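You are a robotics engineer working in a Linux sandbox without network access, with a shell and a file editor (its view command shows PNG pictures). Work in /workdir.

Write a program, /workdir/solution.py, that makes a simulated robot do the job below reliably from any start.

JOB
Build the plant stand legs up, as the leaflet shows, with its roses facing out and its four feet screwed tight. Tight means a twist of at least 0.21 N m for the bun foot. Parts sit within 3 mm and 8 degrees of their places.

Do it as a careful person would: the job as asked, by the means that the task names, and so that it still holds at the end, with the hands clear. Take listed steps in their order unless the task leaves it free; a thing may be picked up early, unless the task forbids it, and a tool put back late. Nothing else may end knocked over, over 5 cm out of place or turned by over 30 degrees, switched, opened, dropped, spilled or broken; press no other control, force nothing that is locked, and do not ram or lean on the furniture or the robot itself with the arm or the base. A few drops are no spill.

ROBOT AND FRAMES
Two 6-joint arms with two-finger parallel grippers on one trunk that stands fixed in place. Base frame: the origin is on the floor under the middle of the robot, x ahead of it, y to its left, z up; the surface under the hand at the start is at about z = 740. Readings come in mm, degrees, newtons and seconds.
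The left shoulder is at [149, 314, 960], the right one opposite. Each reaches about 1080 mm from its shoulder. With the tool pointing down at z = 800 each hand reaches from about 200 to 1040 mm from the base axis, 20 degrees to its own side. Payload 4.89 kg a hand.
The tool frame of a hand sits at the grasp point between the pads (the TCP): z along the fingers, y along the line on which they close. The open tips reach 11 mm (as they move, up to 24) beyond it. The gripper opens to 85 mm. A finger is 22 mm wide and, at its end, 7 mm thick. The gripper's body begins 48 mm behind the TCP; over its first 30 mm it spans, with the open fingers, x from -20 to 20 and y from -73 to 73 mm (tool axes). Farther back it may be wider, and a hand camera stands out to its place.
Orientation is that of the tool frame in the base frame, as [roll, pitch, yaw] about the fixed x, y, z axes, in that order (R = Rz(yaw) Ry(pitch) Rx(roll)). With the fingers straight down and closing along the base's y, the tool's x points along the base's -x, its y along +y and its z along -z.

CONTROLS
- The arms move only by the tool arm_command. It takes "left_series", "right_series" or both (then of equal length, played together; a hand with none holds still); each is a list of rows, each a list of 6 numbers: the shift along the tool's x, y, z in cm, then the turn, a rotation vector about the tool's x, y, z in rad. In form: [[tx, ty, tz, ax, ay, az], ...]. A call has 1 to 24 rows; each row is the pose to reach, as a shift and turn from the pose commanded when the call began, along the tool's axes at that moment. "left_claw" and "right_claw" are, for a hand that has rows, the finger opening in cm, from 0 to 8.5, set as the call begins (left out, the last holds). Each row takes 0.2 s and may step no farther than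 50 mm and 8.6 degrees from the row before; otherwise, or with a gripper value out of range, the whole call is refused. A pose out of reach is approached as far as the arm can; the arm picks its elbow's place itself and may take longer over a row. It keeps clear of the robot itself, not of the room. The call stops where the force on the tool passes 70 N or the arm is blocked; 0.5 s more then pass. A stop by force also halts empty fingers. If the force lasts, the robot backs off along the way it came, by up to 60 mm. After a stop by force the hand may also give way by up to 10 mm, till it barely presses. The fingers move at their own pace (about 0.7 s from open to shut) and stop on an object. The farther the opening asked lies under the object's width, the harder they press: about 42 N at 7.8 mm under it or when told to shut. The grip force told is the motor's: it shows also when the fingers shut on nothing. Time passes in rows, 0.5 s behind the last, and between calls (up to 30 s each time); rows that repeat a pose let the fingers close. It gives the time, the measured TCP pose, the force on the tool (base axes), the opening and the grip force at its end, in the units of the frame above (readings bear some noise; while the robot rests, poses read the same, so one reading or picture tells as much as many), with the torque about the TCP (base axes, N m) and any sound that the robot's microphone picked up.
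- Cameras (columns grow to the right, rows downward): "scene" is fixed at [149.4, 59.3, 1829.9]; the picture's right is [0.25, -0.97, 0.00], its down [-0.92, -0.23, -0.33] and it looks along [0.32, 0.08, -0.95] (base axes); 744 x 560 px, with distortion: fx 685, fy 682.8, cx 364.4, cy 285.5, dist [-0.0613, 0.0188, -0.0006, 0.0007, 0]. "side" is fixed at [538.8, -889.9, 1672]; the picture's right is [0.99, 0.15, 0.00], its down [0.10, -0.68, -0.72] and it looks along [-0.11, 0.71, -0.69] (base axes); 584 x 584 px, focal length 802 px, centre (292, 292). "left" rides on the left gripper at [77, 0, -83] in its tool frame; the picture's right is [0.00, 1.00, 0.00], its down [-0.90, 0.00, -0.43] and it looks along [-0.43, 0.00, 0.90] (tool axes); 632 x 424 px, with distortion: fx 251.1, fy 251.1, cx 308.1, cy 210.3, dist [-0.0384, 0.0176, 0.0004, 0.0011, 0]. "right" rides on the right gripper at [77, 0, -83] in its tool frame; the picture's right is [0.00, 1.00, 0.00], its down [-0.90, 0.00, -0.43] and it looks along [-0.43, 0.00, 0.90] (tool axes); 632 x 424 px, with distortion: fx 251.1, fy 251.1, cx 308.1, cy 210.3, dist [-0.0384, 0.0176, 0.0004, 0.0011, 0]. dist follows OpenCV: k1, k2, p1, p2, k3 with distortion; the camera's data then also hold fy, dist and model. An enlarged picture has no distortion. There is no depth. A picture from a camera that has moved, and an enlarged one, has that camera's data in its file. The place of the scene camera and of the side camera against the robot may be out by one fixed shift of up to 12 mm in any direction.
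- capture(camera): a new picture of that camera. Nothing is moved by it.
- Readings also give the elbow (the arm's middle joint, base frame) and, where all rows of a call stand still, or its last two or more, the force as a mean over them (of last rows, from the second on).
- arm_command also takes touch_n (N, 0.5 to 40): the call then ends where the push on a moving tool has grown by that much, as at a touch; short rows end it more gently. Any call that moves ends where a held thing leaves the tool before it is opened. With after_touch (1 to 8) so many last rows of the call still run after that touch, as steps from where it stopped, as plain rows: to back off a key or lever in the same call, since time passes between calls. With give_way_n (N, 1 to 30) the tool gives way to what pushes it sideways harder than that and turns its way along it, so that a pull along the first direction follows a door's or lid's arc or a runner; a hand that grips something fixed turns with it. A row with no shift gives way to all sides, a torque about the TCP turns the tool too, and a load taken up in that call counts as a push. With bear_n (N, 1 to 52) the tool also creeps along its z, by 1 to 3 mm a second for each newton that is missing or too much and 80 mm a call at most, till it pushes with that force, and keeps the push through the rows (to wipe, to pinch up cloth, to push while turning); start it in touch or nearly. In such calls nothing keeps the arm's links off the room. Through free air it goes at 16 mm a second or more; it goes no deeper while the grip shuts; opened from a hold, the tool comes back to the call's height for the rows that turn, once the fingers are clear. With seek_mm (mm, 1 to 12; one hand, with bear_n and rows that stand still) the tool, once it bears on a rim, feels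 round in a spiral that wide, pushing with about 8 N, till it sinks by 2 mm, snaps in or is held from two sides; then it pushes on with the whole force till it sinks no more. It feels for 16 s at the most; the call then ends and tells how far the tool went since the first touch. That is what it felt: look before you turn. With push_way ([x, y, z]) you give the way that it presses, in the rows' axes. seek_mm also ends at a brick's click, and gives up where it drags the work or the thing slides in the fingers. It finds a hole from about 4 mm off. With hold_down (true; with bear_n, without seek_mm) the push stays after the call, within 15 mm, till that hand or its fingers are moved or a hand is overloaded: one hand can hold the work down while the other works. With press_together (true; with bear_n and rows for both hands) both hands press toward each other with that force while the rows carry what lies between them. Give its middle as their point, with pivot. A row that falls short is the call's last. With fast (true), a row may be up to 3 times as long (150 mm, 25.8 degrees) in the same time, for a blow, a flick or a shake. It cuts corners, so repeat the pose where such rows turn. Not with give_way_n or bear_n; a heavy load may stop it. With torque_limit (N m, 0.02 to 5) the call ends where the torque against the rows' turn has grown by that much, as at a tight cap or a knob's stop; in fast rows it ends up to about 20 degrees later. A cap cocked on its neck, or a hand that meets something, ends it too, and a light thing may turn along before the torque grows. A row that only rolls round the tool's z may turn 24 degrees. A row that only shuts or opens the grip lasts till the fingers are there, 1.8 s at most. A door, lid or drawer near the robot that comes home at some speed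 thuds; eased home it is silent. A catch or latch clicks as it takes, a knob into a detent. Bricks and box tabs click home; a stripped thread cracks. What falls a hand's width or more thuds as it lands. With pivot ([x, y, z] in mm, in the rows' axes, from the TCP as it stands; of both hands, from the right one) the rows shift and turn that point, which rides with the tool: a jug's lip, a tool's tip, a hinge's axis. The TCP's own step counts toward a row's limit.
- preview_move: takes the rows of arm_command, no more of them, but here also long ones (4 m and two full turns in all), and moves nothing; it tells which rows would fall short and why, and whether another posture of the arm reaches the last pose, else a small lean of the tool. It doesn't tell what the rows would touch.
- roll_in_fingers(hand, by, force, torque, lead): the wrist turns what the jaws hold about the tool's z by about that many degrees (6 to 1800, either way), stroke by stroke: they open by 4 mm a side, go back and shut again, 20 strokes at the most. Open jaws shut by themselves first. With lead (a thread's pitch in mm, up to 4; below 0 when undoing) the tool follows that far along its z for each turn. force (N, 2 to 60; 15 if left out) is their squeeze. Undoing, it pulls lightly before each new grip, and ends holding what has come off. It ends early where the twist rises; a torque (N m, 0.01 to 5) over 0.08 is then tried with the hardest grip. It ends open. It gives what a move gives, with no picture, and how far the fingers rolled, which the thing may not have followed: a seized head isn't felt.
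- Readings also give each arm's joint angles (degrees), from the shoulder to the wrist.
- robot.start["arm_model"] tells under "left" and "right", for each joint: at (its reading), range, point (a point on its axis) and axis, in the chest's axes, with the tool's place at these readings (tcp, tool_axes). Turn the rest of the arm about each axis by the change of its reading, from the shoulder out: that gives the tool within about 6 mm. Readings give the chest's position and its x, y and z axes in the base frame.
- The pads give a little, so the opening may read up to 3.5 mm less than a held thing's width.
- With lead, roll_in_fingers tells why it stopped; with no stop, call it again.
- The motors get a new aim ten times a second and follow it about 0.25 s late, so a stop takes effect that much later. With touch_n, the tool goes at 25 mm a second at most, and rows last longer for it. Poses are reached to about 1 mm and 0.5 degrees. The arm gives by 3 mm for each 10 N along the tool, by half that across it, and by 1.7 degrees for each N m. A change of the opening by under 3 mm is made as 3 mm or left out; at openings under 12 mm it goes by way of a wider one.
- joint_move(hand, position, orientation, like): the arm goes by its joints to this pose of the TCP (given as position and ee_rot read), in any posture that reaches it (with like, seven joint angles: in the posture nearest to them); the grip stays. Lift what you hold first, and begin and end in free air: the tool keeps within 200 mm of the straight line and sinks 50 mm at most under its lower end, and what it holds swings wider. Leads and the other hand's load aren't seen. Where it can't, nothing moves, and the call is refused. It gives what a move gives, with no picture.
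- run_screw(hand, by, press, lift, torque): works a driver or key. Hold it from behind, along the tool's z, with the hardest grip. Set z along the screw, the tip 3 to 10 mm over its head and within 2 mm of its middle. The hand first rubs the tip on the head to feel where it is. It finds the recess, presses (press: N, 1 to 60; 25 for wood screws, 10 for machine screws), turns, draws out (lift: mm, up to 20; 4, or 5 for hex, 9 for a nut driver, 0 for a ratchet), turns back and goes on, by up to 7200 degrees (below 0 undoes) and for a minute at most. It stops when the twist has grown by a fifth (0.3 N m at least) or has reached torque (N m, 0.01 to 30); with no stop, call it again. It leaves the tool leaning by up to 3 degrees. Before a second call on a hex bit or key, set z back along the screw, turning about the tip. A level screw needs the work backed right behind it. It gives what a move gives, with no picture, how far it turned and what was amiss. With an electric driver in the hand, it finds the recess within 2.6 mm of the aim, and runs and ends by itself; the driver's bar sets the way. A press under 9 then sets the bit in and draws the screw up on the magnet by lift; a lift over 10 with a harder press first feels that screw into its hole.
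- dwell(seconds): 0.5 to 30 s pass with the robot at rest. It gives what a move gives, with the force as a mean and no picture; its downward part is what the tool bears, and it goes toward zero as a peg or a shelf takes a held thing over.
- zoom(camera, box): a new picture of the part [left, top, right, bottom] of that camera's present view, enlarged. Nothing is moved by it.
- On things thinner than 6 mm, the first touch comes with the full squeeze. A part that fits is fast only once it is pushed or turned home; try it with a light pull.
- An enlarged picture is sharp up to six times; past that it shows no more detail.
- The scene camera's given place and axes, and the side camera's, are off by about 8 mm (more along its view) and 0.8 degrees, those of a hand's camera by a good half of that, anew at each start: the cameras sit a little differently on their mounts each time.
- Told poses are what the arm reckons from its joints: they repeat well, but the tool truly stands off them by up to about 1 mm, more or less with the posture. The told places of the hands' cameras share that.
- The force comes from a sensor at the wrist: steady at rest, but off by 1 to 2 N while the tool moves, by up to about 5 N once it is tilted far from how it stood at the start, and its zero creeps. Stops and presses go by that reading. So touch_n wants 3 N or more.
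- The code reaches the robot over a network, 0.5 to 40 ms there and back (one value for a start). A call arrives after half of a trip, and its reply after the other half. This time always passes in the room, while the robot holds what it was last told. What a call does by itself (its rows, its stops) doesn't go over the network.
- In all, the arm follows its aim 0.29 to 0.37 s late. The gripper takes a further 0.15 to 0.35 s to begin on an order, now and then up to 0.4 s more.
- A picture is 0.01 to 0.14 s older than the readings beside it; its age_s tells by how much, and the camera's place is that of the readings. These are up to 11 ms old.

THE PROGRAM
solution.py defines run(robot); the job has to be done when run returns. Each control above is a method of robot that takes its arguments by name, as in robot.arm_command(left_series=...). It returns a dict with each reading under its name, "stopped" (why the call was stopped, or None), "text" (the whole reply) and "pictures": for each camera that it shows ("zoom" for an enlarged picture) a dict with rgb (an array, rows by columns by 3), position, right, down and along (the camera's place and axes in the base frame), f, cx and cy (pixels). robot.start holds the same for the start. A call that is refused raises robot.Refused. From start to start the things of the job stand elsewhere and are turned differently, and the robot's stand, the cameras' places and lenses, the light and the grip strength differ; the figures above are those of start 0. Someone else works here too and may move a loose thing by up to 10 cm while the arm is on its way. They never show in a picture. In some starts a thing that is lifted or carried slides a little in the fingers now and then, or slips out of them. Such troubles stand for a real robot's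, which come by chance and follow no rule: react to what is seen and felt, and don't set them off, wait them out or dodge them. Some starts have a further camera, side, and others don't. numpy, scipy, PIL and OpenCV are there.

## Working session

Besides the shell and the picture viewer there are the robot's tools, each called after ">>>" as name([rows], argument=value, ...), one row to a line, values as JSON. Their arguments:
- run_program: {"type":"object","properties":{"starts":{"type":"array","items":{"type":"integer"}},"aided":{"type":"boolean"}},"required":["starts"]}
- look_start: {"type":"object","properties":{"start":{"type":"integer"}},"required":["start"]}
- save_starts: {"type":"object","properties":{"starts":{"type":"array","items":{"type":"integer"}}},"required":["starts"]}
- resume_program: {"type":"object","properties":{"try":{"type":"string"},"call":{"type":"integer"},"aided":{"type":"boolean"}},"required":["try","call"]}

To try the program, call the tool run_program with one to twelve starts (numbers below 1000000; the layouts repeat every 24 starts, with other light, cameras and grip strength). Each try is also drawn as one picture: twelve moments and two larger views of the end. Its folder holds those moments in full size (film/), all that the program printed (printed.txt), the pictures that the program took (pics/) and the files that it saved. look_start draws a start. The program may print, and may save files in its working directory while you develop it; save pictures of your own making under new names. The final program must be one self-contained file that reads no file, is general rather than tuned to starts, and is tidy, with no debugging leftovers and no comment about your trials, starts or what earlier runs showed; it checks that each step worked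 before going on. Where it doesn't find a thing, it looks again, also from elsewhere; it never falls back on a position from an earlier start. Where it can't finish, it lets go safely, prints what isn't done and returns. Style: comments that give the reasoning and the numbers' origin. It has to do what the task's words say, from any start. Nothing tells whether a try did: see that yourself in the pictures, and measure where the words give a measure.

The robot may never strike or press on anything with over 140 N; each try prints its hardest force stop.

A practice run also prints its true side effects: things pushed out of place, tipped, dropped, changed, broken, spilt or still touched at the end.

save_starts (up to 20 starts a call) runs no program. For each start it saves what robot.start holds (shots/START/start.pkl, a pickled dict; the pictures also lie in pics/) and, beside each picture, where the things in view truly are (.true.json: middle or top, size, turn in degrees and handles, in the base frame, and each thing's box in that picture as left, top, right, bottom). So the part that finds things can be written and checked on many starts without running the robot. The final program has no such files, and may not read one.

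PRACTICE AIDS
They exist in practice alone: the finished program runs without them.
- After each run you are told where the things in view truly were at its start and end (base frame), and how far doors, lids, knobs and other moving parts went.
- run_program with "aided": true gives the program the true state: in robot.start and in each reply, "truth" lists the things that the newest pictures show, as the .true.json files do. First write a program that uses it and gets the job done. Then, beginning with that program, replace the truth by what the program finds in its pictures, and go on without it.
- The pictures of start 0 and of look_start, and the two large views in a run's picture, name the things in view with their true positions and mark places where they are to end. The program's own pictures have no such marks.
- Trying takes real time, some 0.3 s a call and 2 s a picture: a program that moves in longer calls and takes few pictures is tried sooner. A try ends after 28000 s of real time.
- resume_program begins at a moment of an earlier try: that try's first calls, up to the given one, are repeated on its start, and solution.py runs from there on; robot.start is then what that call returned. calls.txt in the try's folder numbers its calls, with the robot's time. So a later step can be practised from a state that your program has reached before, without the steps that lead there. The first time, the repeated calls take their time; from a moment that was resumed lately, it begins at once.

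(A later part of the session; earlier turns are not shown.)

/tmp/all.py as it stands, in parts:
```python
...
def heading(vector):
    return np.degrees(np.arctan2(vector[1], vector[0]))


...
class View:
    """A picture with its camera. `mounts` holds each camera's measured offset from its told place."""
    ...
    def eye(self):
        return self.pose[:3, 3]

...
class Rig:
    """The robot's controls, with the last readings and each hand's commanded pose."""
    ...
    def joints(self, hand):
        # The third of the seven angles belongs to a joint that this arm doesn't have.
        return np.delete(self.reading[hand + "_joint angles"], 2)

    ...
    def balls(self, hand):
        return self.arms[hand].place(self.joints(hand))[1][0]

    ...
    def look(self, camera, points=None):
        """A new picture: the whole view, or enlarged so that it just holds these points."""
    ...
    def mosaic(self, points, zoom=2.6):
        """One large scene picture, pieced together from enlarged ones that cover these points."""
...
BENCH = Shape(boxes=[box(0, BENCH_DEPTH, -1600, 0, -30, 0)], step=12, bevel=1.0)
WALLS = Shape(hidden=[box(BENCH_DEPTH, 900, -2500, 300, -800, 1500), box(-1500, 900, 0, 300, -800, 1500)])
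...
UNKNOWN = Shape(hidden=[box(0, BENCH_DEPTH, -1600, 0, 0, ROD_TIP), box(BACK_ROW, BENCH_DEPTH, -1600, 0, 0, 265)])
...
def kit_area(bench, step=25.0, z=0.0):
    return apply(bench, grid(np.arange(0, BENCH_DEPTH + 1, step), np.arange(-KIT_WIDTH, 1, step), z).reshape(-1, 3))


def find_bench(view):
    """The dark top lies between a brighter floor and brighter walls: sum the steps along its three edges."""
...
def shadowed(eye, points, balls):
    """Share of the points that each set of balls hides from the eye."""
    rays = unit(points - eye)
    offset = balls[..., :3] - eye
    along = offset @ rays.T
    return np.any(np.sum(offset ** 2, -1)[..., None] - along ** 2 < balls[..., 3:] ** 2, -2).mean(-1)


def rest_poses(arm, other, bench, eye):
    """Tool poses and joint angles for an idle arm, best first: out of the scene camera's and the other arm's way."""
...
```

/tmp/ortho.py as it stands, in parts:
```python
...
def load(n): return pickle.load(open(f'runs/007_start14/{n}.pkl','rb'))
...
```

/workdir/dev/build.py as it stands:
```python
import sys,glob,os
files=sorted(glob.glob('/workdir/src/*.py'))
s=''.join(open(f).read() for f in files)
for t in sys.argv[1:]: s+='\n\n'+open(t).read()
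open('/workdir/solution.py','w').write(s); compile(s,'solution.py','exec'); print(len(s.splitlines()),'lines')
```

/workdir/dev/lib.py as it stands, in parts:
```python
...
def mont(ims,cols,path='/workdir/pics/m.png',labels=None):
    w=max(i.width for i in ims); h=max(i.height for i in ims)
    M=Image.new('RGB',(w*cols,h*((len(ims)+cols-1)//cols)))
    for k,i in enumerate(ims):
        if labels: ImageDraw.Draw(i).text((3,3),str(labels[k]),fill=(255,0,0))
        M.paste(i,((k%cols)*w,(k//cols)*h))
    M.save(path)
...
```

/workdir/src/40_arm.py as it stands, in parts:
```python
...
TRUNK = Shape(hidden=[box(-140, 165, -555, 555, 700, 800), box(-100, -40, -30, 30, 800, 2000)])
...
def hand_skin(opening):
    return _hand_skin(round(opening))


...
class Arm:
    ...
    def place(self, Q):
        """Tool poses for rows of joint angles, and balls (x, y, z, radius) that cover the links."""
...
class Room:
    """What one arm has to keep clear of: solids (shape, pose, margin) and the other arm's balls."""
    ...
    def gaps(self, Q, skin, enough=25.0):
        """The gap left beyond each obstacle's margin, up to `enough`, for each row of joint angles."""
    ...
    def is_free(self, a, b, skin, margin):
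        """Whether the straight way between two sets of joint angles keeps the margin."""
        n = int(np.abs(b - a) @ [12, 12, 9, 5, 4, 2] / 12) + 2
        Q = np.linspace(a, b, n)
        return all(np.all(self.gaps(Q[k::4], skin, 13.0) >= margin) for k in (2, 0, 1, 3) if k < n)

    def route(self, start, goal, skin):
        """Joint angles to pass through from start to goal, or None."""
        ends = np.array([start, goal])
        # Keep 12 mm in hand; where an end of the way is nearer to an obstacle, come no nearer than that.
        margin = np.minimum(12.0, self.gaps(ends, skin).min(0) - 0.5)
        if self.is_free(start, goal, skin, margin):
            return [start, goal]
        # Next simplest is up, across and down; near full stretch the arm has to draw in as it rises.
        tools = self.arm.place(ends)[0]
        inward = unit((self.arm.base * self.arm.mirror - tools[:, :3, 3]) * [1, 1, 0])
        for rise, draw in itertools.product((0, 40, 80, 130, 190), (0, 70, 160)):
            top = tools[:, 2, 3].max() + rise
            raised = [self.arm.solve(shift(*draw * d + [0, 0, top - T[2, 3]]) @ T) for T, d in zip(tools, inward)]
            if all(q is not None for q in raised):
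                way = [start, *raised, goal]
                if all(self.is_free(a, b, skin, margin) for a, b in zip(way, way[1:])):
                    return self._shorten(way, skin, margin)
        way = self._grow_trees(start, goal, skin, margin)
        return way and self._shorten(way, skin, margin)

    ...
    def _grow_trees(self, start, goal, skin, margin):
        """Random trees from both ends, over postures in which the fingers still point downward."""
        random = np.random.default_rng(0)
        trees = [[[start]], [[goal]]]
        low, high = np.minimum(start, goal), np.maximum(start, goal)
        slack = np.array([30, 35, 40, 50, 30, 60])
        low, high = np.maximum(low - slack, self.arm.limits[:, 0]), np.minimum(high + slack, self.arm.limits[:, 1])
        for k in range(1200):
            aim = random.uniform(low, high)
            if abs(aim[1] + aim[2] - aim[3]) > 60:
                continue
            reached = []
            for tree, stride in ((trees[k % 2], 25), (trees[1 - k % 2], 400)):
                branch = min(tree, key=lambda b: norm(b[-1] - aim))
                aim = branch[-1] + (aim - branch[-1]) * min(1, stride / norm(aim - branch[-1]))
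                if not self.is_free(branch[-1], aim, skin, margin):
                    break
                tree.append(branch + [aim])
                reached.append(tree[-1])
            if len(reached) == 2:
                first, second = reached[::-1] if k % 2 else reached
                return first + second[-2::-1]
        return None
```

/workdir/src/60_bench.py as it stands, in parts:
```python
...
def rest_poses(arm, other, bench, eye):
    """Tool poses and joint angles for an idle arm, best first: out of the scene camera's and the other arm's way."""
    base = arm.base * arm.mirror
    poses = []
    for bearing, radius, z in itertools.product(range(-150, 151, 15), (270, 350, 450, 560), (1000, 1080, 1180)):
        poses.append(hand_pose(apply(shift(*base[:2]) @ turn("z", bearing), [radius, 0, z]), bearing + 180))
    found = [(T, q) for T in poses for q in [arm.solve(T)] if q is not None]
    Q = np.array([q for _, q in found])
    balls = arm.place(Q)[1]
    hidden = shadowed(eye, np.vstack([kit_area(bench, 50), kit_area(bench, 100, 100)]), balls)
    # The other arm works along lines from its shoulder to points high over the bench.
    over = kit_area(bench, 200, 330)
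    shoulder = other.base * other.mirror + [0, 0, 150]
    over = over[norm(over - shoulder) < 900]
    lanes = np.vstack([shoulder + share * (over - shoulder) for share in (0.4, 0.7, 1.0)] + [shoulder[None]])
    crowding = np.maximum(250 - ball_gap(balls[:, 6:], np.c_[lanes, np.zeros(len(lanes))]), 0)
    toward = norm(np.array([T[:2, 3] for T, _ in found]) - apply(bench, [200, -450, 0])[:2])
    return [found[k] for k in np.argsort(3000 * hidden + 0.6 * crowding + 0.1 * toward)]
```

>>> run_program(starts=[0,1,5,17])

```text
start 0: the program ran to its end; ended at 47 s after 13 calls; force stops 0; side effects: none; picture: runs/009_start0/film.png
truly, at the start (base frame, mm): stand top middle [419.0, 171.0, 828.0], turned 179.0 degrees; corner block middle [246.0, 26.0, 760.0], turned 122.0 degrees; rose apron middle [249.0, 155.0, 760.0], turned 134.0 degrees; turned leg middle [266.0, 370.0, 787.0], turned -106.0 degrees; corner block middle [322.0, 337.0, 760.0], turned 6.0 degrees; rose apron middle [375.0, -10.0, 766.0], turned -90.0 degrees; turned leg middle [465.0, 321.0, 796.0], turned 174.0 degrees; corner block middle [468.0, 532.0, 760.0], turned -56.0 degrees; rose apron middle [445.0, -10.0, 766.0], turned -90.0 degrees; turned leg middle [380.0, 487.0, 787.0], turned -72.0 degrees; corner block middle [265.0, 511.0, 760.0], turned -80.0 degrees; rose apron middle [511.0, -271.0, 760.0], turned 161.0 degrees; turned leg middle [592.0, 550.0, 787.0], turned -171.0 degrees; cross rail middle [504.0, -123.0, 746.0], turned 173.0 degrees; cross rail middle [398.0, -185.0, 746.0], turned -6.0 degrees; bun foot middle [314.0, 427.0, 753.0], turned -82.0 degrees
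truly, at the end (base frame, mm): stand top middle [419.0, 171.0, 828.0], turned 179.0 degrees; corner block middle [246.0, 26.0, 760.0], turned 122.0 degrees; rose apron middle [249.0, 155.0, 760.0], turned 134.0 degrees; turned leg middle [266.0, 370.0, 787.0], turned -106.0 degrees; corner block middle [322.0, 337.0, 760.0], turned 6.0 degrees; rose apron middle [375.0, -10.0, 766.0], turned -90.0 degrees; turned leg middle [465.0, 321.0, 796.0], turned 174.0 degrees; corner block middle [468.0, 532.0, 760.0], turned -56.0 degrees; rose apron middle [445.0, -10.0, 766.0], turned -90.0 degrees; turned leg middle [380.0, 487.0, 787.0], turned -72.0 degrees; corner block middle [265.0, 511.0, 760.0], turned -80.0 degrees; rose apron middle [511.0, -271.0, 760.0], turned 161.0 degrees; turned leg middle [592.0, 550.0, 787.0], turned -171.0 degrees; cross rail middle [504.0, -123.0, 746.0], turned 173.0 degrees; cross rail middle [398.0, -185.0, 746.0], turned -6.0 degrees; bun foot middle [314.0, 427.0, 753.0], turned -82.0 degrees
right [-115. -117. 1180.] [0.8 0.1] [ 0.   0.1 -0.  -0.  -0.1  0.1] 17.0
left [ 601.  275. 1180.] [0.1 0.3] [ 0.   0.   0.   0.  -0.   0.3] 125.8
(1344, 1984, 3) 140.5

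start 1: the program ran to its end; ended at 16 s after 10 calls; force stops 0; side effects: none; picture: runs/009_start1/film.png
truly, at the start (base frame, mm): stand top middle [729.0, -416.0, 828.0], turned -134.0 degrees; corner block middle [727.0, -199.0, 760.0], turned -128.0 degrees; rose apron middle [427.0, -511.0, 760.0], turned -129.0 degrees; turned leg middle [992.0, -200.0, 787.0], turned -36.0 degrees; corner block middle [551.0, -377.0, 760.0], turned -175.0 degrees; rose apron middle [581.0, -537.0, 766.0], turned -134.0 degrees; turned leg middle [1037.0, -166.0, 787.0], turned -10.0 degrees; corner block middle [646.0, -287.0, 760.0], turned 10.0 degrees; rose apron middle [405.0, -707.0, 760.0], turned -132.0 degrees; turned leg middle [894.0, -309.0, 796.0], turned 156.0 degrees; corner block middle [821.0, -523.0, 760.0], turned 53.0 degrees; rose apron middle [683.0, -634.0, 766.0], turned -134.0 degrees; turned leg middle [679.0, -230.0, 787.0], turned 105.0 degrees; cross rail middle [597.0, -705.0, 746.0], turned -43.0 degrees; cross rail middle [485.0, -663.0, 746.0], turned -45.0 degrees; bun foot middle [823.0, -144.0, 753.0], turned -114.0 degrees
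truly, at the end (base frame, mm): stand top middle [729.0, -416.0, 828.0], turned -134.0 degrees; corner block middle [727.0, -199.0, 760.0], turned -128.0 degrees; rose apron middle [427.0, -511.0, 760.0], turned -129.0 degrees; turned leg middle [992.0, -200.0, 787.0], turned -36.0 degrees; corner block middle [551.0, -377.0, 760.0], turned -175.0 degrees; rose apron middle [581.0, -537.0, 766.0], turned -134.0 degrees; turned leg middle [1037.0, -166.0, 787.0], turned -10.0 degrees; corner block middle [646.0, -287.0, 760.0], turned 10.0 degrees; rose apron middle [405.0, -707.0, 760.0], turned -132.0 degrees; turned leg middle [894.0, -309.0, 796.0], turned 156.0 degrees; corner block middle [821.0, -523.0, 760.0], turned 53.0 degrees; rose apron middle [683.0, -634.0, 766.0], turned -134.0 degrees; turned leg middle [679.0, -230.0, 787.0], turned 105.0 degrees; cross rail middle [597.0, -705.0, 746.0], turned -43.0 degrees; cross rail middle [485.0, -663.0, 746.0], turned -45.0 degrees; bun foot middle [823.0, -144.0, 753.0], turned -114.0 degrees
right [ -10. -159. 1000.] [0.5 0.3] [-0.  -0.2  0.   0.1  0.   0.2] 14.1
left [ 378.  102. 1080.] [0.3 0.1] [ 0.  -0.1  0.   0.  -0.  -0.1] 16.4
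(970, 1690, 3) 27.0

start 5: the program ran to its end; ended at 14 s after 12 calls; force stops 0; side effects: none; picture: runs/009_start5/film.png
truly, at the start (base frame, mm): stand top middle [702.0, 240.0, 828.0], turned -88.0 degrees; corner block middle [503.0, 253.0, 760.0], turned -82.0 degrees; rose apron middle [491.0, 37.0, 760.0], turned 80.0 degrees; turned leg middle [705.0, 380.0, 787.0], turned -171.0 degrees; corner block middle [624.0, 451.0, 760.0], turned 17.0 degrees; rose apron middle [640.0, 60.0, 766.0], turned -100.0 degrees; turned leg middle [517.0, 475.0, 787.0], turned -51.0 degrees; corner block middle [562.0, 390.0, 760.0], turned 32.0 degrees; rose apron middle [708.0, 48.0, 766.0], turned -100.0 degrees; turned leg middle [714.0, 475.0, 796.0], turned 165.0 degrees; corner block middle [505.0, 323.0, 760.0], turned -73.0 degrees; rose apron middle [777.0, 35.0, 766.0], turned -100.0 degrees; turned leg middle [881.0, 521.0, 787.0], turned -90.0 degrees; cross rail middle [727.0, -68.0, 746.0], turned 4.0 degrees; cross rail middle [729.0, -152.0, 746.0], turned -9.0 degrees; bun foot middle [744.0, 595.0, 753.0], turned 155.0 degrees
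truly, at the end (base frame, mm): stand top middle [702.0, 240.0, 828.0], turned -88.0 degrees; corner block middle [503.0, 253.0, 760.0], turned -82.0 degrees; rose apron middle [491.0, 37.0, 760.0], turned 80.0 degrees; turned leg middle [705.0, 380.0, 787.0], turned -171.0 degrees; corner block middle [624.0, 451.0, 760.0], turned 17.0 degrees; rose apron middle [640.0, 60.0, 766.0], turned -100.0 degrees; turned leg middle [517.0, 475.0, 787.0], turned -51.0 degrees; corner block middle [562.0, 390.0, 760.0], turned 32.0 degrees; rose apron middle [708.0, 48.0, 766.0], turned -100.0 degrees; turned leg middle [714.0, 475.0, 796.0], turned 165.0 degrees; corner block middle [505.0, 323.0, 760.0], turned -73.0 degrees; rose apron middle [777.0, 35.0, 766.0], turned -100.0 degrees; turned leg middle [881.0, 521.0, 787.0], turned -90.0 degrees; cross rail middle [727.0, -68.0, 746.0], turned 4.0 degrees; cross rail middle [729.0, -152.0, 746.0], turned -9.0 degrees; bun foot middle [744.0, 595.0, 753.0], turned 155.0 degrees
right [ -10. -159. 1000.] [1.  0.1] [-0.2 -0.3  0.1 -0.1 -0.2 -0.3] 11.6
left [ 398.  510. 1180.] [0.6 0.1] [-0.1 -0.  -0.1 -0.1 -0.1  0. ] 15.1
(1296, 1703, 3) 28.0

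start 17: the program ran to its end; ended at 13 s after 12 calls; force stops 0; side effects: none; picture: runs/009_start17/film.png
truly, at the start (base frame, mm): stand top middle [767.0, 180.0, 828.0], turned -88.0 degrees; corner block middle [923.0, 521.0, 760.0], turned 32.0 degrees; rose apron middle [558.0, 104.0, 760.0], turned 127.0 degrees; turned leg middle [803.0, 354.0, 796.0], turned 33.0 degrees; corner block middle [556.0, 420.0, 760.0], turned 174.0 degrees; rose apron middle [808.0, -287.0, 760.0], turned 33.0 degrees; turned leg middle [636.0, 386.0, 787.0], turned 90.0 degrees; corner block middle [601.0, 319.0, 760.0], turned -60.0 degrees; rose apron middle [765.0, -21.0, 766.0], turned -88.0 degrees; turned leg middle [600.0, 485.0, 787.0], turned -154.0 degrees; corner block middle [834.0, 529.0, 760.0], turned -107.0 degrees; rose apron middle [835.0, -18.0, 766.0], turned -88.0 degrees; turned leg middle [627.0, 257.0, 787.0], turned 166.0 degrees; cross rail middle [748.0, -124.0, 746.0], turned 7.0 degrees; cross rail middle [766.0, -190.0, 746.0], turned -3.0 degrees; bun foot middle [686.0, 327.0, 753.0], turned 177.0 degrees
truly, at the end (base frame, mm): stand top middle [767.0, 180.0, 828.0], turned -88.0 degrees; corner block middle [923.0, 521.0, 760.0], turned 32.0 degrees; rose apron middle [558.0, 104.0, 760.0], turned 127.0 degrees; turned leg middle [803.0, 354.0, 796.0], turned 33.0 degrees; corner block middle [556.0, 420.0, 760.0], turned 174.0 degrees; rose apron middle [808.0, -287.0, 760.0], turned 33.0 degrees; turned leg middle [636.0, 386.0, 787.0], turned 90.0 degrees; corner block middle [601.0, 319.0, 760.0], turned -60.0 degrees; rose apron middle [765.0, -21.0, 766.0], turned -88.0 degrees; turned leg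 middle [600.0, 485.0, 787.0], turned -154.0 degrees; corner block middle [834.0, 529.0, 760.0], turned -107.0 degrees; rose apron middle [835.0, -18.0, 766.0], turned -88.0 degrees; turned leg middle [627.0, 257.0, 787.0], turned 166.0 degrees; cross rail middle [748.0, -124.0, 746.0], turned 7.0 degrees; cross rail middle [766.0, -190.0, 746.0], turned -3.0 degrees; bun foot middle [686.0, 327.0, 753.0], turned 177.0 degrees
right [  60. -150. 1080.] [0.4 0.2] [-0.1  0.1 -0.1 -0.2 -0.1 -0.3] 11.2
left [ 321.  350. 1180.] [0.8 0.2] [-0.2 -0.3  0.1  0.1 -0.2 -0.2] 13.4
(1342, 1633, 3) 26.5
```

```bash
cd /workdir && cat > /tmp/t2.py <<'E'
import sys; sys.path.insert(0,'/workdir/dev')
from lib import *
class Fake:
    def __init__(s,st): s.start=st
for s in (0,21):
    st=pickle.load(open(f'/workdir/shots/{s}/start.pkl','rb')); rig=Rig(Fake(st)); t=time.time()
    bench=find_bench(rig.lenses['scene']); print(bench[:2,3],heading(bench[:3,0]))
    solids=[(BENCH,bench,10),(WALLS,bench,20),(UNKNOWN,bench,15),(TRUNK,np.eye(4),15)]
    h='left'; o='right'
    far=rig.balls(o)+[0,-2000,0,0]
    room=Room(rig.arms[h],solids,far); skin=hand_skin(85); print(rig.joints(h),room.gaps(rig.joints(h)[None],skin))
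    n=0
    for k,(T,q) in enumerate(rest_poses(rig.arms[h],rig.arms[o],bench,rig.lenses['scene'].eye)):
        g=room.gaps(q[None],skin)[0]
        if g.min()>=15:
            b=rig.arms[h].place(q)[1]
            m=np.minimum(12.0, room.gaps(np.array([rig.joints(h),q]), skin).min(0) - 0.5)
            print(k,T[:3,3].round(),q.round(),'hid %.3f'%shadowed(rig.lenses['scene'].eye,kit_area(bench),b)[0],room.is_free(rig.joints(h),q,skin,m)); n+=1
            if n>14: break
E
python3 /tmp/t2.py; python3 - <<'E'
import pickle
from PIL import Image
d=pickle.load(open('/workdir/runs/009_start1/mosaic.pkl','rb')); Image.fromarray(d['mosaic']['rgb']).save('/workdir/pics/m.png')
E
```

```text
[179.6  628.76] -2.5
[-40.1 -39.  129.8  90.8  90.  -40. ] [[ 25.    25.   -28.94  11.24  25.    25.  ]]
18 [-258.  102. 1000.] [118.  -5. 116. 111.  90. -17.] hid 0.000 False
37 [-425.  140. 1000.] [136.  10. 100. 110.  90. -14.] hid 0.000 False
38 [-425.  140. 1080.] [136.   8.  91.  99.  90. -14.] hid 0.000 False
39 [-425.  140. 1180.] [136.   7.  77.  84.  90. -14.] hid 0.000 False
59 [ 601.  275. 1180.] [  1.   7.  77.  84.  90. -14.] hid 0.014 True
72 [ 545.  140. 1180.] [ 16.   7.  77.  84.  90. -14.] hid 0.022 True
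95 [ 601.  275. 1080.] [  1.   8.  91.  99.  90. -14.] hid 0.036 True
102 [ 495.  303. 1180.] [ -2.  -8.  92.  84.  90. -17.] hid 0.058 True
131 [ 398.  329. 1180.] [ -8. -22. 102.  80.  90. -23.] hid 0.082 True
162 [ 495.  303. 1080.] [ -2.  -8. 106.  99.  90. -17.] hid 0.101 True
175 [ 398.  329. 1080.] [ -8. -23. 117.  94.  90. -23.] hid 0.119 True
176 [ 195.  186. 1180.] [ 30. -35. 108.  73.  90. -30.] hid 0.137 True
179 [ 294.  285. 1180.] [  0. -35. 108.  73.  90. -30.] hid 0.138 True
183 [ 251.  229. 1000.] [ 15. -37. 135.  99.  90. -30.] hid 0.124 True
186 [ 294.  285. 1000.] [  0. -37. 135.  99.  90. -30.] hid 0.141 True
[248.54 626.19] 0.5
[-44.2 -41.2 136.3  95.   90.  -44.2] [[25.  25.  25.  -3.5 25.  25. ]]
30 [-425.  140. 1080.] [136.   8.  91.  99.  90. -14.] hid 0.000 False
31 [-425.  140. 1180.] [136.   7.  77.  84.  90. -14.] hid 0.000 False
32 [-425.  140. 1000.] [136.  10. 100. 110.  90. -14.] hid 0.000 False
46 [ 510.  420. 1180.] [-17.  -8.  92.  84.  90. -17.] hid 0.007 False
53 [ 330.  420. 1180.] [-30. -35. 108.  73.  90. -30.] hid 0.010 True
54 [ 410.  420. 1180.] [-23. -22. 102.  80.  90. -23.] hid 0.010 True
55 [ 321.  490. 1180.] [-45. -35. 108.  73.  90. -30.] hid 0.010 True
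67 [ 545.  140. 1180.] [ 16.   7.  77.  84.  90. -14.] hid 0.018 True
77 [ 321.  490. 1080.] [-45. -37. 124.  87.  90. -30.] hid 0.013 True
84 [ 510.  420. 1080.] [-17.  -8. 106.  99.  90. -17.] hid 0.035 False
85 [ 410.  420. 1080.] [-23. -23. 117.  94.  90. -23.] hid 0.036 True
86 [ 601.  275. 1180.] [  1.   7.  77.  84.  90. -14.] hid 0.035 True
96 [ 495.  303. 1180.] [ -2.  -8.  92.  84.  90. -17.] hid 0.047 True
98 [ 321.  490. 1000.] [-45. -37. 135.  99.  90. -30.] hid 0.026 True
99 [ 330.  420. 1080.] [-30. -37. 124.  87.  90. -30.] hid 0.033 True
```

View /workdir/pics/m.png

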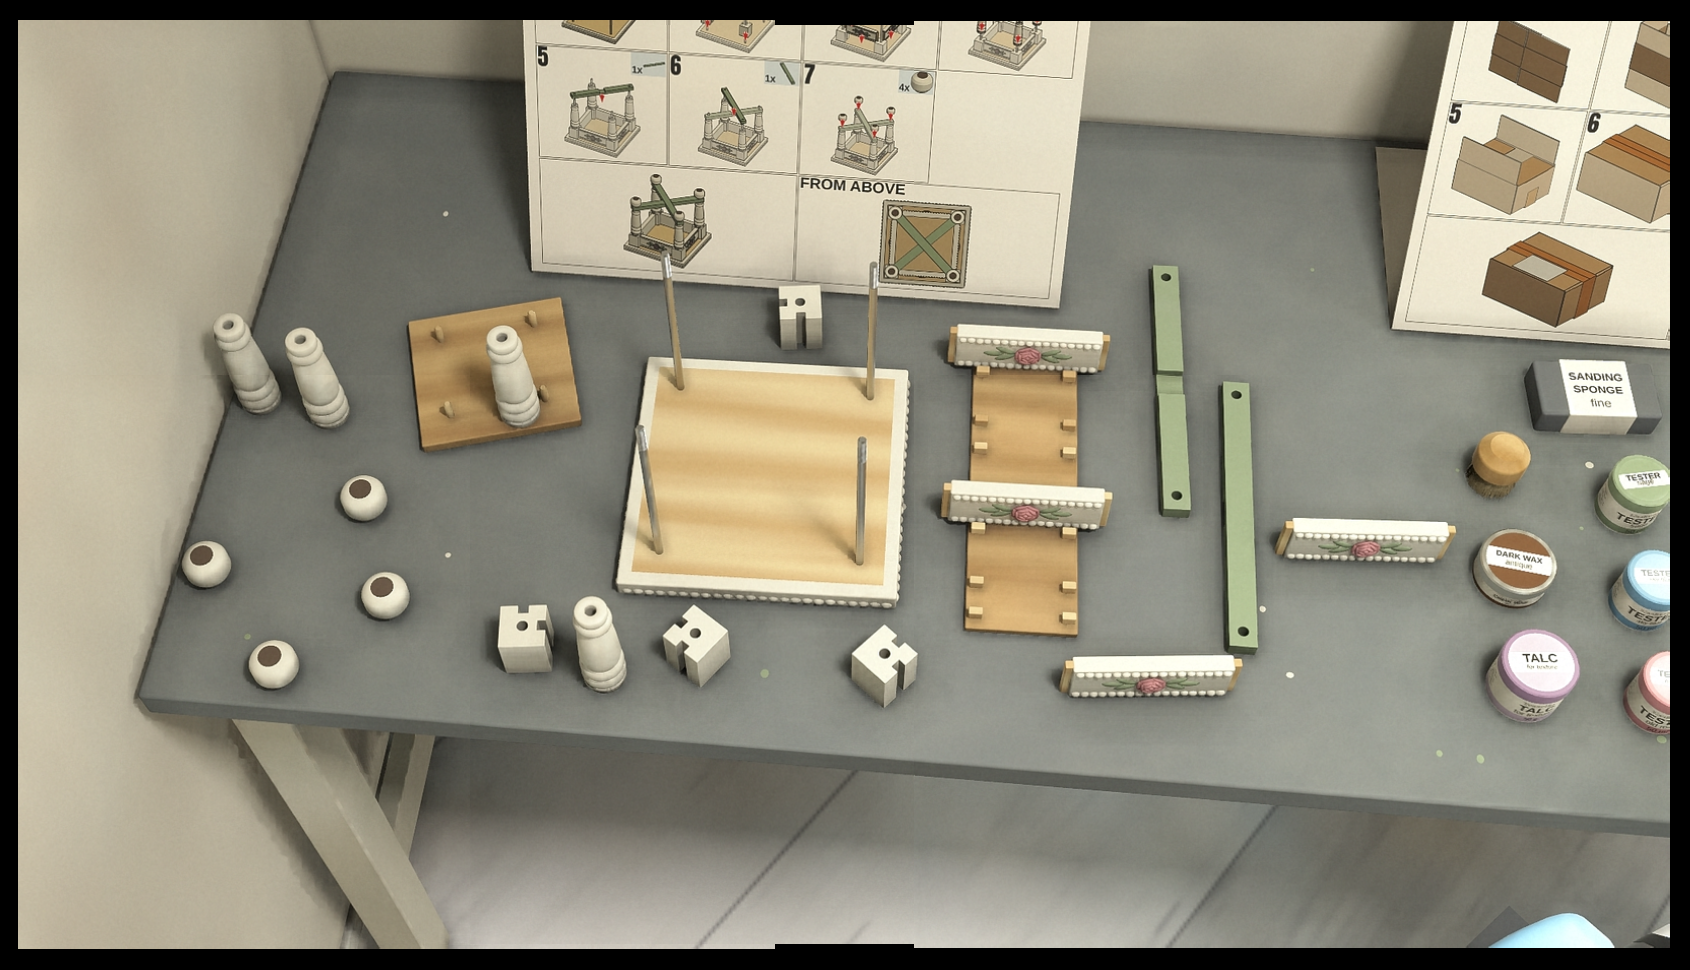

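```bash
cd /workdir && python3 - <<'E'
p='/workdir/src/60_bench.py'; s=open(p).read()
s=s.replace("range(-150, 151, 15), (270, 350, 450, 560), (1000, 1080, 1180))","range(-105, 106, 15), (280, 360, 460, 580), (1020, 1120, 1230, 1340))")
open(p,'w').write(s)
p='/workdir/src/40_arm.py'; s=open(p).read()
s=s.replace('''    def route(self, start, goal, skin):
        """Joint angles to pass through from start to goal, or None."""''','''    def route(self, start, goal, skin, thorough=True):
        """Joint angles to pass through from start to goal, or None."""''')
s=s.replace('''        way = self._grow_trees(start, goal, skin, margin)
''','''        way = self._grow_trees(start, goal, skin, margin) if thorough else None
''')
s=s.replace("for k in range(1200):","for k in range(600):")
open(p,'w').write(s)
p='/workdir/dev/probe_mosaic.py'; s=open(p).read()
s=s.replace("q,skin)\n","q,skin,False)\n")
s+='''
    View.__init__=orig
    rig.mounts['side']=np.eye(4); rig.lenses['side']=View('side',robot.start['pictures']['side'],rig.mounts)
    Z={}
    for t in robot.start['truth']:
        if (t['name']=='turned leg' and t['tilt']>45) or t['name']=='bun foot':
            r=55 if 'leg' in t['name'] else 20
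            for c in('scene','side'):
                View.__init__=init
                rig.look(c,np.array(t['centre'])+np.array(list(itertools.product((-r,r),(-r,r),(0,))))); Z[t['name'],c]=(keep['p'],t)
    pickle.dump(Z,open('zooms.pkl','wb'))
'''
open(p,'w').write(s)
E
python3 dev/build.py dev/probe_mosaic.py
```

```text
969 lines
```

>>> run_program(starts=[0,4,6,8,10,19,21,23], aided=true)

```text
start 0: the program ran to its end; ended at 17 s after 15 calls; force stops 0; side effects: none; picture: runs/010_start0/film.png
truly, at the start (base frame, mm): stand top middle [419.0, 171.0, 828.0], turned 179.0 degrees; corner block middle [246.0, 26.0, 760.0], turned 122.0 degrees; rose apron middle [249.0, 155.0, 760.0], turned 134.0 degrees; turned leg middle [266.0, 370.0, 787.0], turned -106.0 degrees; corner block middle [322.0, 337.0, 760.0], turned 6.0 degrees; rose apron middle [375.0, -10.0, 766.0], turned -90.0 degrees; turned leg middle [465.0, 321.0, 796.0], turned 174.0 degrees; corner block middle [468.0, 532.0, 760.0], turned -56.0 degrees; rose apron middle [445.0, -10.0, 766.0], turned -90.0 degrees; turned leg middle [380.0, 487.0, 787.0], turned -72.0 degrees; corner block middle [265.0, 511.0, 760.0], turned -80.0 degrees; rose apron middle [511.0, -271.0, 760.0], turned 161.0 degrees; turned leg middle [592.0, 550.0, 787.0], turned -171.0 degrees; cross rail middle [504.0, -123.0, 746.0], turned 173.0 degrees; cross rail middle [398.0, -185.0, 746.0], turned -6.0 degrees; bun foot middle [314.0, 427.0, 753.0], turned -82.0 degrees
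truly, at the end (base frame, mm): stand top middle [419.0, 171.0, 828.0], turned 179.0 degrees; corner block middle [246.0, 26.0, 760.0], turned 122.0 degrees; rose apron middle [249.0, 155.0, 760.0], turned 134.0 degrees; turned leg middle [266.0, 370.0, 787.0], turned -106.0 degrees; corner block middle [322.0, 337.0, 760.0], turned 6.0 degrees; rose apron middle [375.0, -10.0, 766.0], turned -90.0 degrees; turned leg middle [465.0, 321.0, 796.0], turned 174.0 degrees; corner block middle [468.0, 532.0, 760.0], turned -56.0 degrees; rose apron middle [445.0, -10.0, 766.0], turned -90.0 degrees; turned leg middle [380.0, 487.0, 787.0], turned -72.0 degrees; corner block middle [265.0, 511.0, 760.0], turned -80.0 degrees; rose apron middle [511.0, -271.0, 760.0], turned 161.0 degrees; turned leg middle [592.0, 550.0, 787.0], turned -171.0 degrees; cross rail middle [504.0, -123.0, 746.0], turned 173.0 degrees; cross rail middle [398.0, -185.0, 746.0], turned -6.0 degrees; bun foot middle [314.0, 427.0, 753.0], turned -82.0 degrees
right [ -12. -150. 1340.] [0.6 0.2] [ 0.1  0.1 -0.1 -0.1  0.   0.3] 11.1
left [ 504.  301. 1340.] [0.7 0.3] [ 0.1  0.2 -0.2 -0.2  0.2  0.3] 13.8
(1260, 1960, 3) 30.2

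start 4: the program ran to its end; ended at 14 s after 16 calls; force stops 0; side effects: none; picture: runs/010_start4/film.png
truly, at the start (base frame, mm): stand top middle [758.0, 234.0, 828.0], turned 1.0 degrees; corner block middle [552.0, 432.0, 760.0], turned 92.0 degrees; rose apron middle [578.0, 242.0, 760.0], turned 153.0 degrees; turned leg middle [932.0, 458.0, 754.0], turned 97.0 degrees; corner block middle [558.0, 484.0, 760.0], turned -164.0 degrees; rose apron middle [761.0, -220.0, 760.0], turned -146.0 degrees; turned leg middle [613.0, 392.0, 787.0], turned 115.0 degrees; corner block middle [636.0, 448.0, 760.0], turned 179.0 degrees; rose apron middle [757.0, -41.0, 760.0], turned 180.0 degrees; turned leg middle [704.0, 433.0, 787.0], turned 66.0 degrees; corner block middle [604.0, 319.0, 760.0], turned 130.0 degrees; rose apron middle [777.0, 52.0, 766.0], turned -94.0 degrees; turned leg middle [633.0, 589.0, 787.0], turned -118.0 degrees; cross rail middle [626.0, -83.0, 746.0], turned -3.0 degrees; cross rail middle [708.0, -138.0, 746.0], turned -4.0 degrees; bun foot middle [670.0, 528.0, 753.0], turned 74.0 degrees
truly, at the end (base frame, mm): stand top middle [758.0, 234.0, 828.0], turned 1.0 degrees; corner block middle [552.0, 432.0, 760.0], turned 92.0 degrees; rose apron middle [578.0, 242.0, 760.0], turned 153.0 degrees; turned leg middle [932.0, 458.0, 754.0], turned 97.0 degrees; corner block middle [558.0, 484.0, 760.0], turned -164.0 degrees; rose apron middle [761.0, -220.0, 760.0], turned -146.0 degrees; turned leg middle [613.0, 392.0, 787.0], turned 115.0 degrees; corner block middle [636.0, 448.0, 760.0], turned 179.0 degrees; rose apron middle [757.0, -41.0, 760.0], turned 180.0 degrees; turned leg middle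 [704.0, 433.0, 787.0], turned 66.0 degrees; corner block middle [604.0, 319.0, 760.0], turned 130.0 degrees; rose apron middle [777.0, 52.0, 766.0], turned -94.0 degrees; turned leg middle [633.0, 589.0, 787.0], turned -118.0 degrees; cross rail middle [626.0, -83.0, 746.0], turned -3.0 degrees; cross rail middle [708.0, -138.0, 746.0], turned -4.0 degrees; bun foot middle [670.0, 528.0, 753.0], turned 74.0 degrees
right [ 562. -130. 1340.] [0.6 0.1] [-0.   0.3 -0.5 -0.4  0.  -0. ] 10.5
left [ 372.  240. 1340.] [0.9 0.3] [ 0.1 -0.3  0.4  0.3  0.1 -0. ] 13.8
(1186, 1710, 3) 30.0

start 6: the program ran to its end; ended at 14 s after 13 calls; force stops 0; side effects: none; picture: runs/010_start6/film.png
truly, at the start (base frame, mm): stand top middle [727.0, 359.0, 828.0], turned -87.0 degrees; corner block middle [684.0, 586.0, 760.0], turned -163.0 degrees; rose apron middle [547.0, 264.0, 760.0], turned 63.0 degrees; turned leg middle [846.0, 508.0, 796.0], turned -142.0 degrees; corner block middle [542.0, 547.0, 760.0], turned 175.0 degrees; rose apron middle [693.0, 131.0, 766.0], turned -88.0 degrees; turned leg middle [768.0, 675.0, 754.0], turned 171.0 degrees; corner block middle [568.0, 380.0, 760.0], turned 34.0 degrees; rose apron middle [763.0, 134.0, 766.0], turned -88.0 degrees; turned leg middle [703.0, 710.0, 787.0], turned -40.0 degrees; corner block middle [963.0, 615.0, 760.0], turned -67.0 degrees; rose apron middle [833.0, 137.0, 766.0], turned -88.0 degrees; turned leg middle [598.0, 541.0, 787.0], turned 48.0 degrees; cross rail middle [743.0, 22.0, 746.0], turned -5.0 degrees; cross rail middle [721.0, -75.0, 746.0], turned 20.0 degrees; bun foot middle [868.0, 690.0, 753.0], turned -119.0 degrees
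truly, at the end (base frame, mm): stand top middle [727.0, 359.0, 828.0], turned -87.0 degrees; corner block middle [684.0, 586.0, 760.0], turned -163.0 degrees; rose apron middle [547.0, 264.0, 760.0], turned 63.0 degrees; turned leg middle [846.0, 508.0, 796.0], turned -142.0 degrees; corner block middle [542.0, 547.0, 760.0], turned 175.0 degrees; rose apron middle [693.0, 131.0, 766.0], turned -88.0 degrees; turned leg middle [768.0, 675.0, 754.0], turned 171.0 degrees; corner block middle [568.0, 380.0, 760.0], turned 34.0 degrees; rose apron middle [763.0, 134.0, 766.0], turned -88.0 degrees; turned leg middle [703.0, 710.0, 787.0], turned -40.0 degrees; corner block middle [963.0, 615.0, 760.0], turned -67.0 degrees; rose apron middle [833.0, 137.0, 766.0], turned -88.0 degrees; turned leg middle [598.0, 541.0, 787.0], turned 48.0 degrees; cross rail middle [743.0, 22.0, 746.0], turned -5.0 degrees; cross rail middle [721.0, -75.0, 746.0], turned 20.0 degrees; bun foot middle [868.0, 690.0, 753.0], turned -119.0 degrees
right [ 562. -130. 1340.] [0.9 0.2] [ 0.1 -0.3  0.5  0.4  0.1  0.2] 10.0
left [ 330.  348. 1340.] [0.3 0.2] [ 0.1 -0.   0.  -0.   0.2 -0.1] 13.1
(1082, 1693, 3) 25.9

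start 8: the program ran to its end; ended at 14 s after 14 calls; force stops 0; side effects: none; picture: runs/010_start8/film.png
truly, at the start (base frame, mm): stand top middle [692.0, 179.0, 828.0], turned 174.0 degrees; corner block middle [537.0, 276.0, 760.0], turned 137.0 degrees; rose apron middle [559.0, -54.0, 760.0], turned 91.0 degrees; turned leg middle [602.0, 421.0, 787.0], turned 16.0 degrees; corner block middle [864.0, 512.0, 760.0], turned 15.0 degrees; rose apron middle [675.0, -10.0, 766.0], turned -90.0 degrees; turned leg middle [676.0, 375.0, 787.0], turned -136.0 degrees; corner block middle [545.0, 147.0, 760.0], turned 7.0 degrees; rose apron middle [745.0, -10.0, 766.0], turned -90.0 degrees; turned leg middle [621.0, 531.0, 787.0], turned 116.0 degrees; corner block middle [655.0, 440.0, 760.0], turned -3.0 degrees; rose apron middle [923.0, -67.0, 760.0], turned 172.0 degrees; turned leg middle [919.0, 491.0, 787.0], turned -102.0 degrees; cross rail middle [738.0, -124.0, 746.0], turned -8.0 degrees; cross rail middle [783.0, -211.0, 746.0], turned 19.0 degrees; bun foot middle [567.0, 340.0, 753.0], turned -40.0 degrees
truly, at the end (base frame, mm): stand top middle [692.0, 179.0, 828.0], turned 174.0 degrees; corner block middle [537.0, 276.0, 760.0], turned 137.0 degrees; rose apron middle [559.0, -54.0, 760.0], turned 91.0 degrees; turned leg middle [602.0, 421.0, 787.0], turned 16.0 degrees; corner block middle [864.0, 512.0, 760.0], turned 15.0 degrees; rose apron middle [675.0, -10.0, 766.0], turned -90.0 degrees; turned leg middle [676.0, 375.0, 787.0], turned -136.0 degrees; corner block middle [545.0, 147.0, 760.0], turned 7.0 degrees; rose apron middle [745.0, -10.0, 766.0], turned -90.0 degrees; turned leg middle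 [621.0, 531.0, 787.0], turned 116.0 degrees; corner block middle [655.0, 440.0, 760.0], turned -3.0 degrees; rose apron middle [923.0, -67.0, 760.0], turned 172.0 degrees; turned leg middle [919.0, 491.0, 787.0], turned -102.0 degrees; cross rail middle [738.0, -124.0, 746.0], turned -8.0 degrees; cross rail middle [783.0, -211.0, 746.0], turned 19.0 degrees; bun foot middle [567.0, 340.0, 753.0], turned -40.0 degrees
right [ 562. -130. 1340.] [0.2 0.2] [-0.   0.3 -0.6 -0.4 -0.1 -0. ] 7.8
left [ 562.  130. 1340.] [0.8 0.2] [ 0.1 -0.   0.   0.1 -0.  -0. ] 11.2
(1518, 1680, 3) 27.7

start 10: the program ran to its end; ended at 14 s after 14 calls; force stops 0; side effects: none; picture: runs/010_start10/film.png
truly, at the start (base frame, mm): stand top middle [704.0, -285.0, 828.0], turned 52.0 degrees; corner block middle [859.0, -52.0, 760.0], turned -131.0 degrees; rose apron middle [485.0, -372.0, 760.0], turned 38.0 degrees; turned leg middle [1063.0, -287.0, 787.0], turned -144.0 degrees; corner block middle [892.0, -358.0, 760.0], turned -2.0 degrees; rose apron middle [366.0, -591.0, 760.0], turned 108.0 degrees; turned leg middle [797.0, -80.0, 787.0], turned -58.0 degrees; corner block middle [975.0, -47.0, 760.0], turned 48.0 degrees; rose apron middle [646.0, -500.0, 766.0], turned -142.0 degrees; turned leg middle [922.0, -13.0, 787.0], turned 159.0 degrees; corner block middle [846.0, -204.0, 760.0], turned 155.0 degrees; rose apron middle [689.0, -555.0, 766.0], turned -142.0 degrees; turned leg middle [744.0, -105.0, 787.0], turned -11.0 degrees; cross rail middle [637.0, -673.0, 746.0], turned 139.0 degrees; cross rail middle [489.0, -611.0, 746.0], turned -48.0 degrees; bun foot middle [873.0, 46.0, 753.0], turned 12.0 degrees
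truly, at the end (base frame, mm): stand top middle [704.0, -285.0, 828.0], turned 52.0 degrees; corner block middle [859.0, -52.0, 760.0], turned -131.0 degrees; rose apron middle [485.0, -372.0, 760.0], turned 38.0 degrees; turned leg middle [1063.0, -287.0, 787.0], turned -144.0 degrees; corner block middle [892.0, -358.0, 760.0], turned -2.0 degrees; rose apron middle [366.0, -591.0, 760.0], turned 108.0 degrees; turned leg middle [797.0, -80.0, 787.0], turned -58.0 degrees; corner block middle [975.0, -47.0, 760.0], turned 48.0 degrees; rose apron middle [646.0, -500.0, 766.0], turned -142.0 degrees; turned leg middle [922.0, -13.0, 787.0], turned 159.0 degrees; corner block middle [846.0, -204.0, 760.0], turned 155.0 degrees; rose apron middle [689.0, -555.0, 766.0], turned -142.0 degrees; turned leg middle [744.0, -105.0, 787.0], turned -11.0 degrees; cross rail middle [637.0, -673.0, 746.0], turned 139.0 degrees; cross rail middle [489.0, -611.0, 746.0], turned -48.0 degrees; bun foot middle [873.0, 46.0, 753.0], turned 12.0 degrees
right [ 458. -190. 1340.] [0.2 0.4] [ 0.1 -0.2  0.2  0.3  0.3  0.2] 9.3
left [ 470.   10. 1340.] [0.4 0.2] [-0.  -0.   0.   0.  -0.2 -0.1] 11.5
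(1378, 1758, 3) 24.6

start 19: the program ran to its end; ended at 14 s after 14 calls; force stops 0; side effects: none; picture: runs/010_start19/film.png
truly, at the start (base frame, mm): stand top middle [714.0, 195.0, 828.0], turned -84.0 degrees; corner block middle [761.0, 556.0, 760.0], turned 148.0 degrees; rose apron middle [554.0, -29.0, 766.0], turned -90.0 degrees; turned leg middle [571.0, 406.0, 787.0], turned 67.0 degrees; corner block middle [629.0, 391.0, 760.0], turned -154.0 degrees; rose apron middle [801.0, -258.0, 760.0], turned 21.0 degrees; turned leg middle [818.0, 356.0, 796.0], turned -89.0 degrees; corner block middle [928.0, 388.0, 760.0], turned -158.0 degrees; rose apron middle [694.0, -29.0, 766.0], turned -90.0 degrees; turned leg middle [785.0, 400.0, 796.0], turned 2.0 degrees; corner block middle [899.0, 445.0, 760.0], turned -69.0 degrees; rose apron middle [556.0, 107.0, 760.0], turned -100.0 degrees; turned leg middle [558.0, 296.0, 787.0], turned 1.0 degrees; cross rail middle [690.0, -118.0, 746.0], turned 1.0 degrees; cross rail middle [660.0, -178.0, 746.0], turned -4.0 degrees; bun foot middle [666.0, 509.0, 753.0], turned -94.0 degrees
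truly, at the end (base frame, mm): stand top middle [714.0, 195.0, 828.0], turned -84.0 degrees; corner block middle [761.0, 556.0, 760.0], turned 148.0 degrees; rose apron middle [554.0, -29.0, 766.0], turned -90.0 degrees; turned leg middle [571.0, 406.0, 787.0], turned 67.0 degrees; corner block middle [629.0, 391.0, 760.0], turned -154.0 degrees; rose apron middle [801.0, -258.0, 760.0], turned 21.0 degrees; turned leg middle [818.0, 356.0, 796.0], turned -89.0 degrees; corner block middle [928.0, 388.0, 760.0], turned -158.0 degrees; rose apron middle [694.0, -29.0, 766.0], turned -90.0 degrees; turned leg middle [785.0, 400.0, 796.0], turned 2.0 degrees; corner block middle [899.0, 445.0, 760.0], turned -69.0 degrees; rose apron middle [556.0, 107.0, 760.0], turned -100.0 degrees; turned leg middle [558.0, 296.0, 787.0], turned 1.0 degrees; cross rail middle [690.0, -118.0, 746.0], turned 1.0 degrees; cross rail middle [660.0, -178.0, 746.0], turned -4.0 degrees; bun foot middle [666.0, 509.0, 753.0], turned -94.0 degrees
right [ 620. -270. 1340.] [0.3 0.1] [-0.  -0.   0.1 -0.1 -0.1  0.1] 8.7
left [ 314.  165. 1340.] [0.2 0.3] [ 0.1  0.1 -0.1 -0.1  0.2  0.3] 11.3
(1302, 1629, 3) 28.4

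start 21: the program ran to its end; ended at 16 s after 14 calls; force stops 0; side effects: none; picture: runs/010_start21/film.png
truly, at the start (base frame, mm): stand top middle [472.0, 240.0, 828.0], turned -90.0 degrees; corner block middle [391.0, 446.0, 760.0], turned -16.0 degrees; rose apron middle [305.0, 23.0, 760.0], turned 82.0 degrees; turned leg middle [604.0, 197.0, 787.0], turned -161.0 degrees; corner block middle [339.0, 272.0, 760.0], turned -177.0 degrees; rose apron middle [450.0, 22.0, 766.0], turned -81.0 degrees; turned leg middle [351.0, 381.0, 787.0], turned 117.0 degrees; corner block middle [286.0, 126.0, 760.0], turned -64.0 degrees; rose apron middle [520.0, 33.0, 766.0], turned -81.0 degrees; turned leg middle [299.0, 600.0, 787.0], turned 112.0 degrees; corner block middle [324.0, 526.0, 760.0], turned -124.0 degrees; rose apron middle [589.0, 44.0, 766.0], turned -81.0 degrees; turned leg middle [282.0, 243.0, 787.0], turned 153.0 degrees; cross rail middle [391.0, -76.0, 746.0], turned -2.0 degrees; cross rail middle [402.0, -158.0, 746.0], turned 5.0 degrees; bun foot middle [483.0, 566.0, 753.0], turned 83.0 degrees
truly, at the end (base frame, mm): stand top middle [472.0, 240.0, 828.0], turned -90.0 degrees; corner block middle [391.0, 446.0, 760.0], turned -16.0 degrees; rose apron middle [305.0, 23.0, 760.0], turned 82.0 degrees; turned leg middle [604.0, 197.0, 787.0], turned -161.0 degrees; corner block middle [339.0, 272.0, 760.0], turned -177.0 degrees; rose apron middle [450.0, 22.0, 766.0], turned -81.0 degrees; turned leg middle [351.0, 381.0, 787.0], turned 117.0 degrees; corner block middle [286.0, 126.0, 760.0], turned -64.0 degrees; rose apron middle [520.0, 33.0, 766.0], turned -81.0 degrees; turned leg middle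 [299.0, 600.0, 787.0], turned 112.0 degrees; corner block middle [324.0, 526.0, 760.0], turned -124.0 degrees; rose apron middle [589.0, 44.0, 766.0], turned -81.0 degrees; turned leg middle [282.0, 243.0, 787.0], turned 153.0 degrees; cross rail middle [391.0, -76.0, 746.0], turned -2.0 degrees; cross rail middle [402.0, -158.0, 746.0], turned 5.0 degrees; bun foot middle [483.0, 566.0, 753.0], turned 83.0 degrees
right [  60. -140. 1340.] [0.4 0.1] [ 0.1  0.  -0.1 -0.1  0.   0.1] 13.2
left [ 458.  190. 1340.] [0.6 0.2] [-0.1  0.   0.  -0.  -0.1  0.1] 17.0
(1518, 1870, 3) 32.9

start 23: the program ran to its end; ended at 13 s after 16 calls; force stops 0; side effects: none; picture: runs/010_start23/film.png
truly, at the start (base frame, mm): stand top middle [617.0, 386.0, 828.0], turned -88.0 degrees; corner block middle [497.0, 627.0, 760.0], turned 56.0 degrees; rose apron middle [501.0, 180.0, 766.0], turned -91.0 degrees; turned leg middle [461.0, 522.0, 787.0], turned 76.0 degrees; corner block middle [530.0, 733.0, 760.0], turned -56.0 degrees; rose apron middle [428.0, 197.0, 760.0], turned 69.0 degrees; turned leg middle [756.0, 342.0, 787.0], turned -116.0 degrees; corner block middle [470.0, 692.0, 760.0], turned -116.0 degrees; rose apron middle [813.0, 48.0, 760.0], turned 116.0 degrees; turned leg middle [585.0, 657.0, 787.0], turned -78.0 degrees; corner block middle [473.0, 365.0, 760.0], turned -148.0 degrees; rose apron middle [711.0, 177.0, 766.0], turned -91.0 degrees; turned leg middle [722.0, 737.0, 754.0], turned -172.0 degrees; cross rail middle [631.0, 72.0, 746.0], turned -1.0 degrees; cross rail middle [644.0, -14.0, 746.0], turned -7.0 degrees; bun foot middle [864.0, 621.0, 753.0], turned 21.0 degrees
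truly, at the end (base frame, mm): stand top middle [617.0, 386.0, 828.0], turned -88.0 degrees; corner block middle [497.0, 627.0, 760.0], turned 56.0 degrees; rose apron middle [501.0, 180.0, 766.0], turned -91.0 degrees; turned leg middle [461.0, 522.0, 787.0], turned 76.0 degrees; corner block middle [530.0, 733.0, 760.0], turned -56.0 degrees; rose apron middle [428.0, 197.0, 760.0], turned 69.0 degrees; turned leg middle [756.0, 342.0, 787.0], turned -116.0 degrees; corner block middle [470.0, 692.0, 760.0], turned -116.0 degrees; rose apron middle [813.0, 48.0, 760.0], turned 116.0 degrees; turned leg middle [585.0, 657.0, 787.0], turned -78.0 degrees; corner block middle [473.0, 365.0, 760.0], turned -148.0 degrees; rose apron middle [711.0, 177.0, 766.0], turned -91.0 degrees; turned leg middle [722.0, 737.0, 754.0], turned -172.0 degrees; cross rail middle [631.0, 72.0, 746.0], turned -1.0 degrees; cross rail middle [644.0, -14.0, 746.0], turned -7.0 degrees; bun foot middle [864.0, 621.0, 753.0], turned 21.0 degrees
right [ 350.   82. 1340.] [0.5 0.2] [-0.  -0.1  0.1  0.  -0.2  0.1] 7.2
left [ 302.  280. 1340.] [0.2 0.2] [ 0.1 -0.1  0.1  0.2  0.1  0.2] 9.5
(1281, 1722, 3) 25.8
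```

```bash
cd /workdir && python3 - <<'E'
import sys; sys.path.insert(0,'dev')
from lib import *
M={c:np.eye(4) for c in('scene','left','right','side')}
ims=[]
for s in (4,6,23):
    Z=pickle.load(open(f'runs/010_start{s}/zooms.pkl','rb'))
    for k,(p,t) in Z.items():
        print(s,k,t['centre'],t['yaw'],t['tilt'],t['foot_top_z'],p['f'])
        if k[1]=='scene' and 'leg' in k[0] or k[1]=='side' and 'foot' in k[0]: ims.append(Image.fromarray(p['rgb']).resize((558,420) if k[1]=='scene' else (420,420)))
mont(ims,2)
E
```

```text
4 ('turned leg', 'scene') [932.0, 458.0, 754.0] 97.0 93 [733.0, 775.0] 3419.8
4 ('turned leg', 'side') [932.0, 458.0, 754.0] 97.0 93 [733.0, 775.0] 3213.8
4 ('bun foot', 'scene') [670.0, 528.0, 753.0] 74.0 0 [740.0, 767.0] 3440.8
4 ('bun foot', 'side') [670.0, 528.0, 753.0] 74.0 0 [740.0, 767.0] 3213.8
6 ('turned leg', 'scene') [768.0, 675.0, 754.0] 171.0 93 [733.0, 775.0] 3433.4
6 ('turned leg', 'side') [768.0, 675.0, 754.0] 171.0 93 [733.0, 775.0] 3339.8
6 ('bun foot', 'scene') [868.0, 690.0, 753.0] -119.0 0 [740.0, 767.0] 3410.5
6 ('bun foot', 'side') [868.0, 690.0, 753.0] -119.0 0 [740.0, 767.0] 3336.4
23 ('turned leg', 'scene') [722.0, 737.0, 754.0] -172.0 93 [733.0, 775.0] 3515.1
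23 ('turned leg', 'side') [722.0, 737.0, 754.0] -172.0 93 [733.0, 775.0] 3043.4
23 ('bun foot', 'scene') [864.0, 621.0, 753.0] 21.0 0 [740.0, 767.0] 3532.6
23 ('bun foot', 'side') [864.0, 621.0, 753.0] 21.0 0 [740.0, 767.0] 3040.3
```

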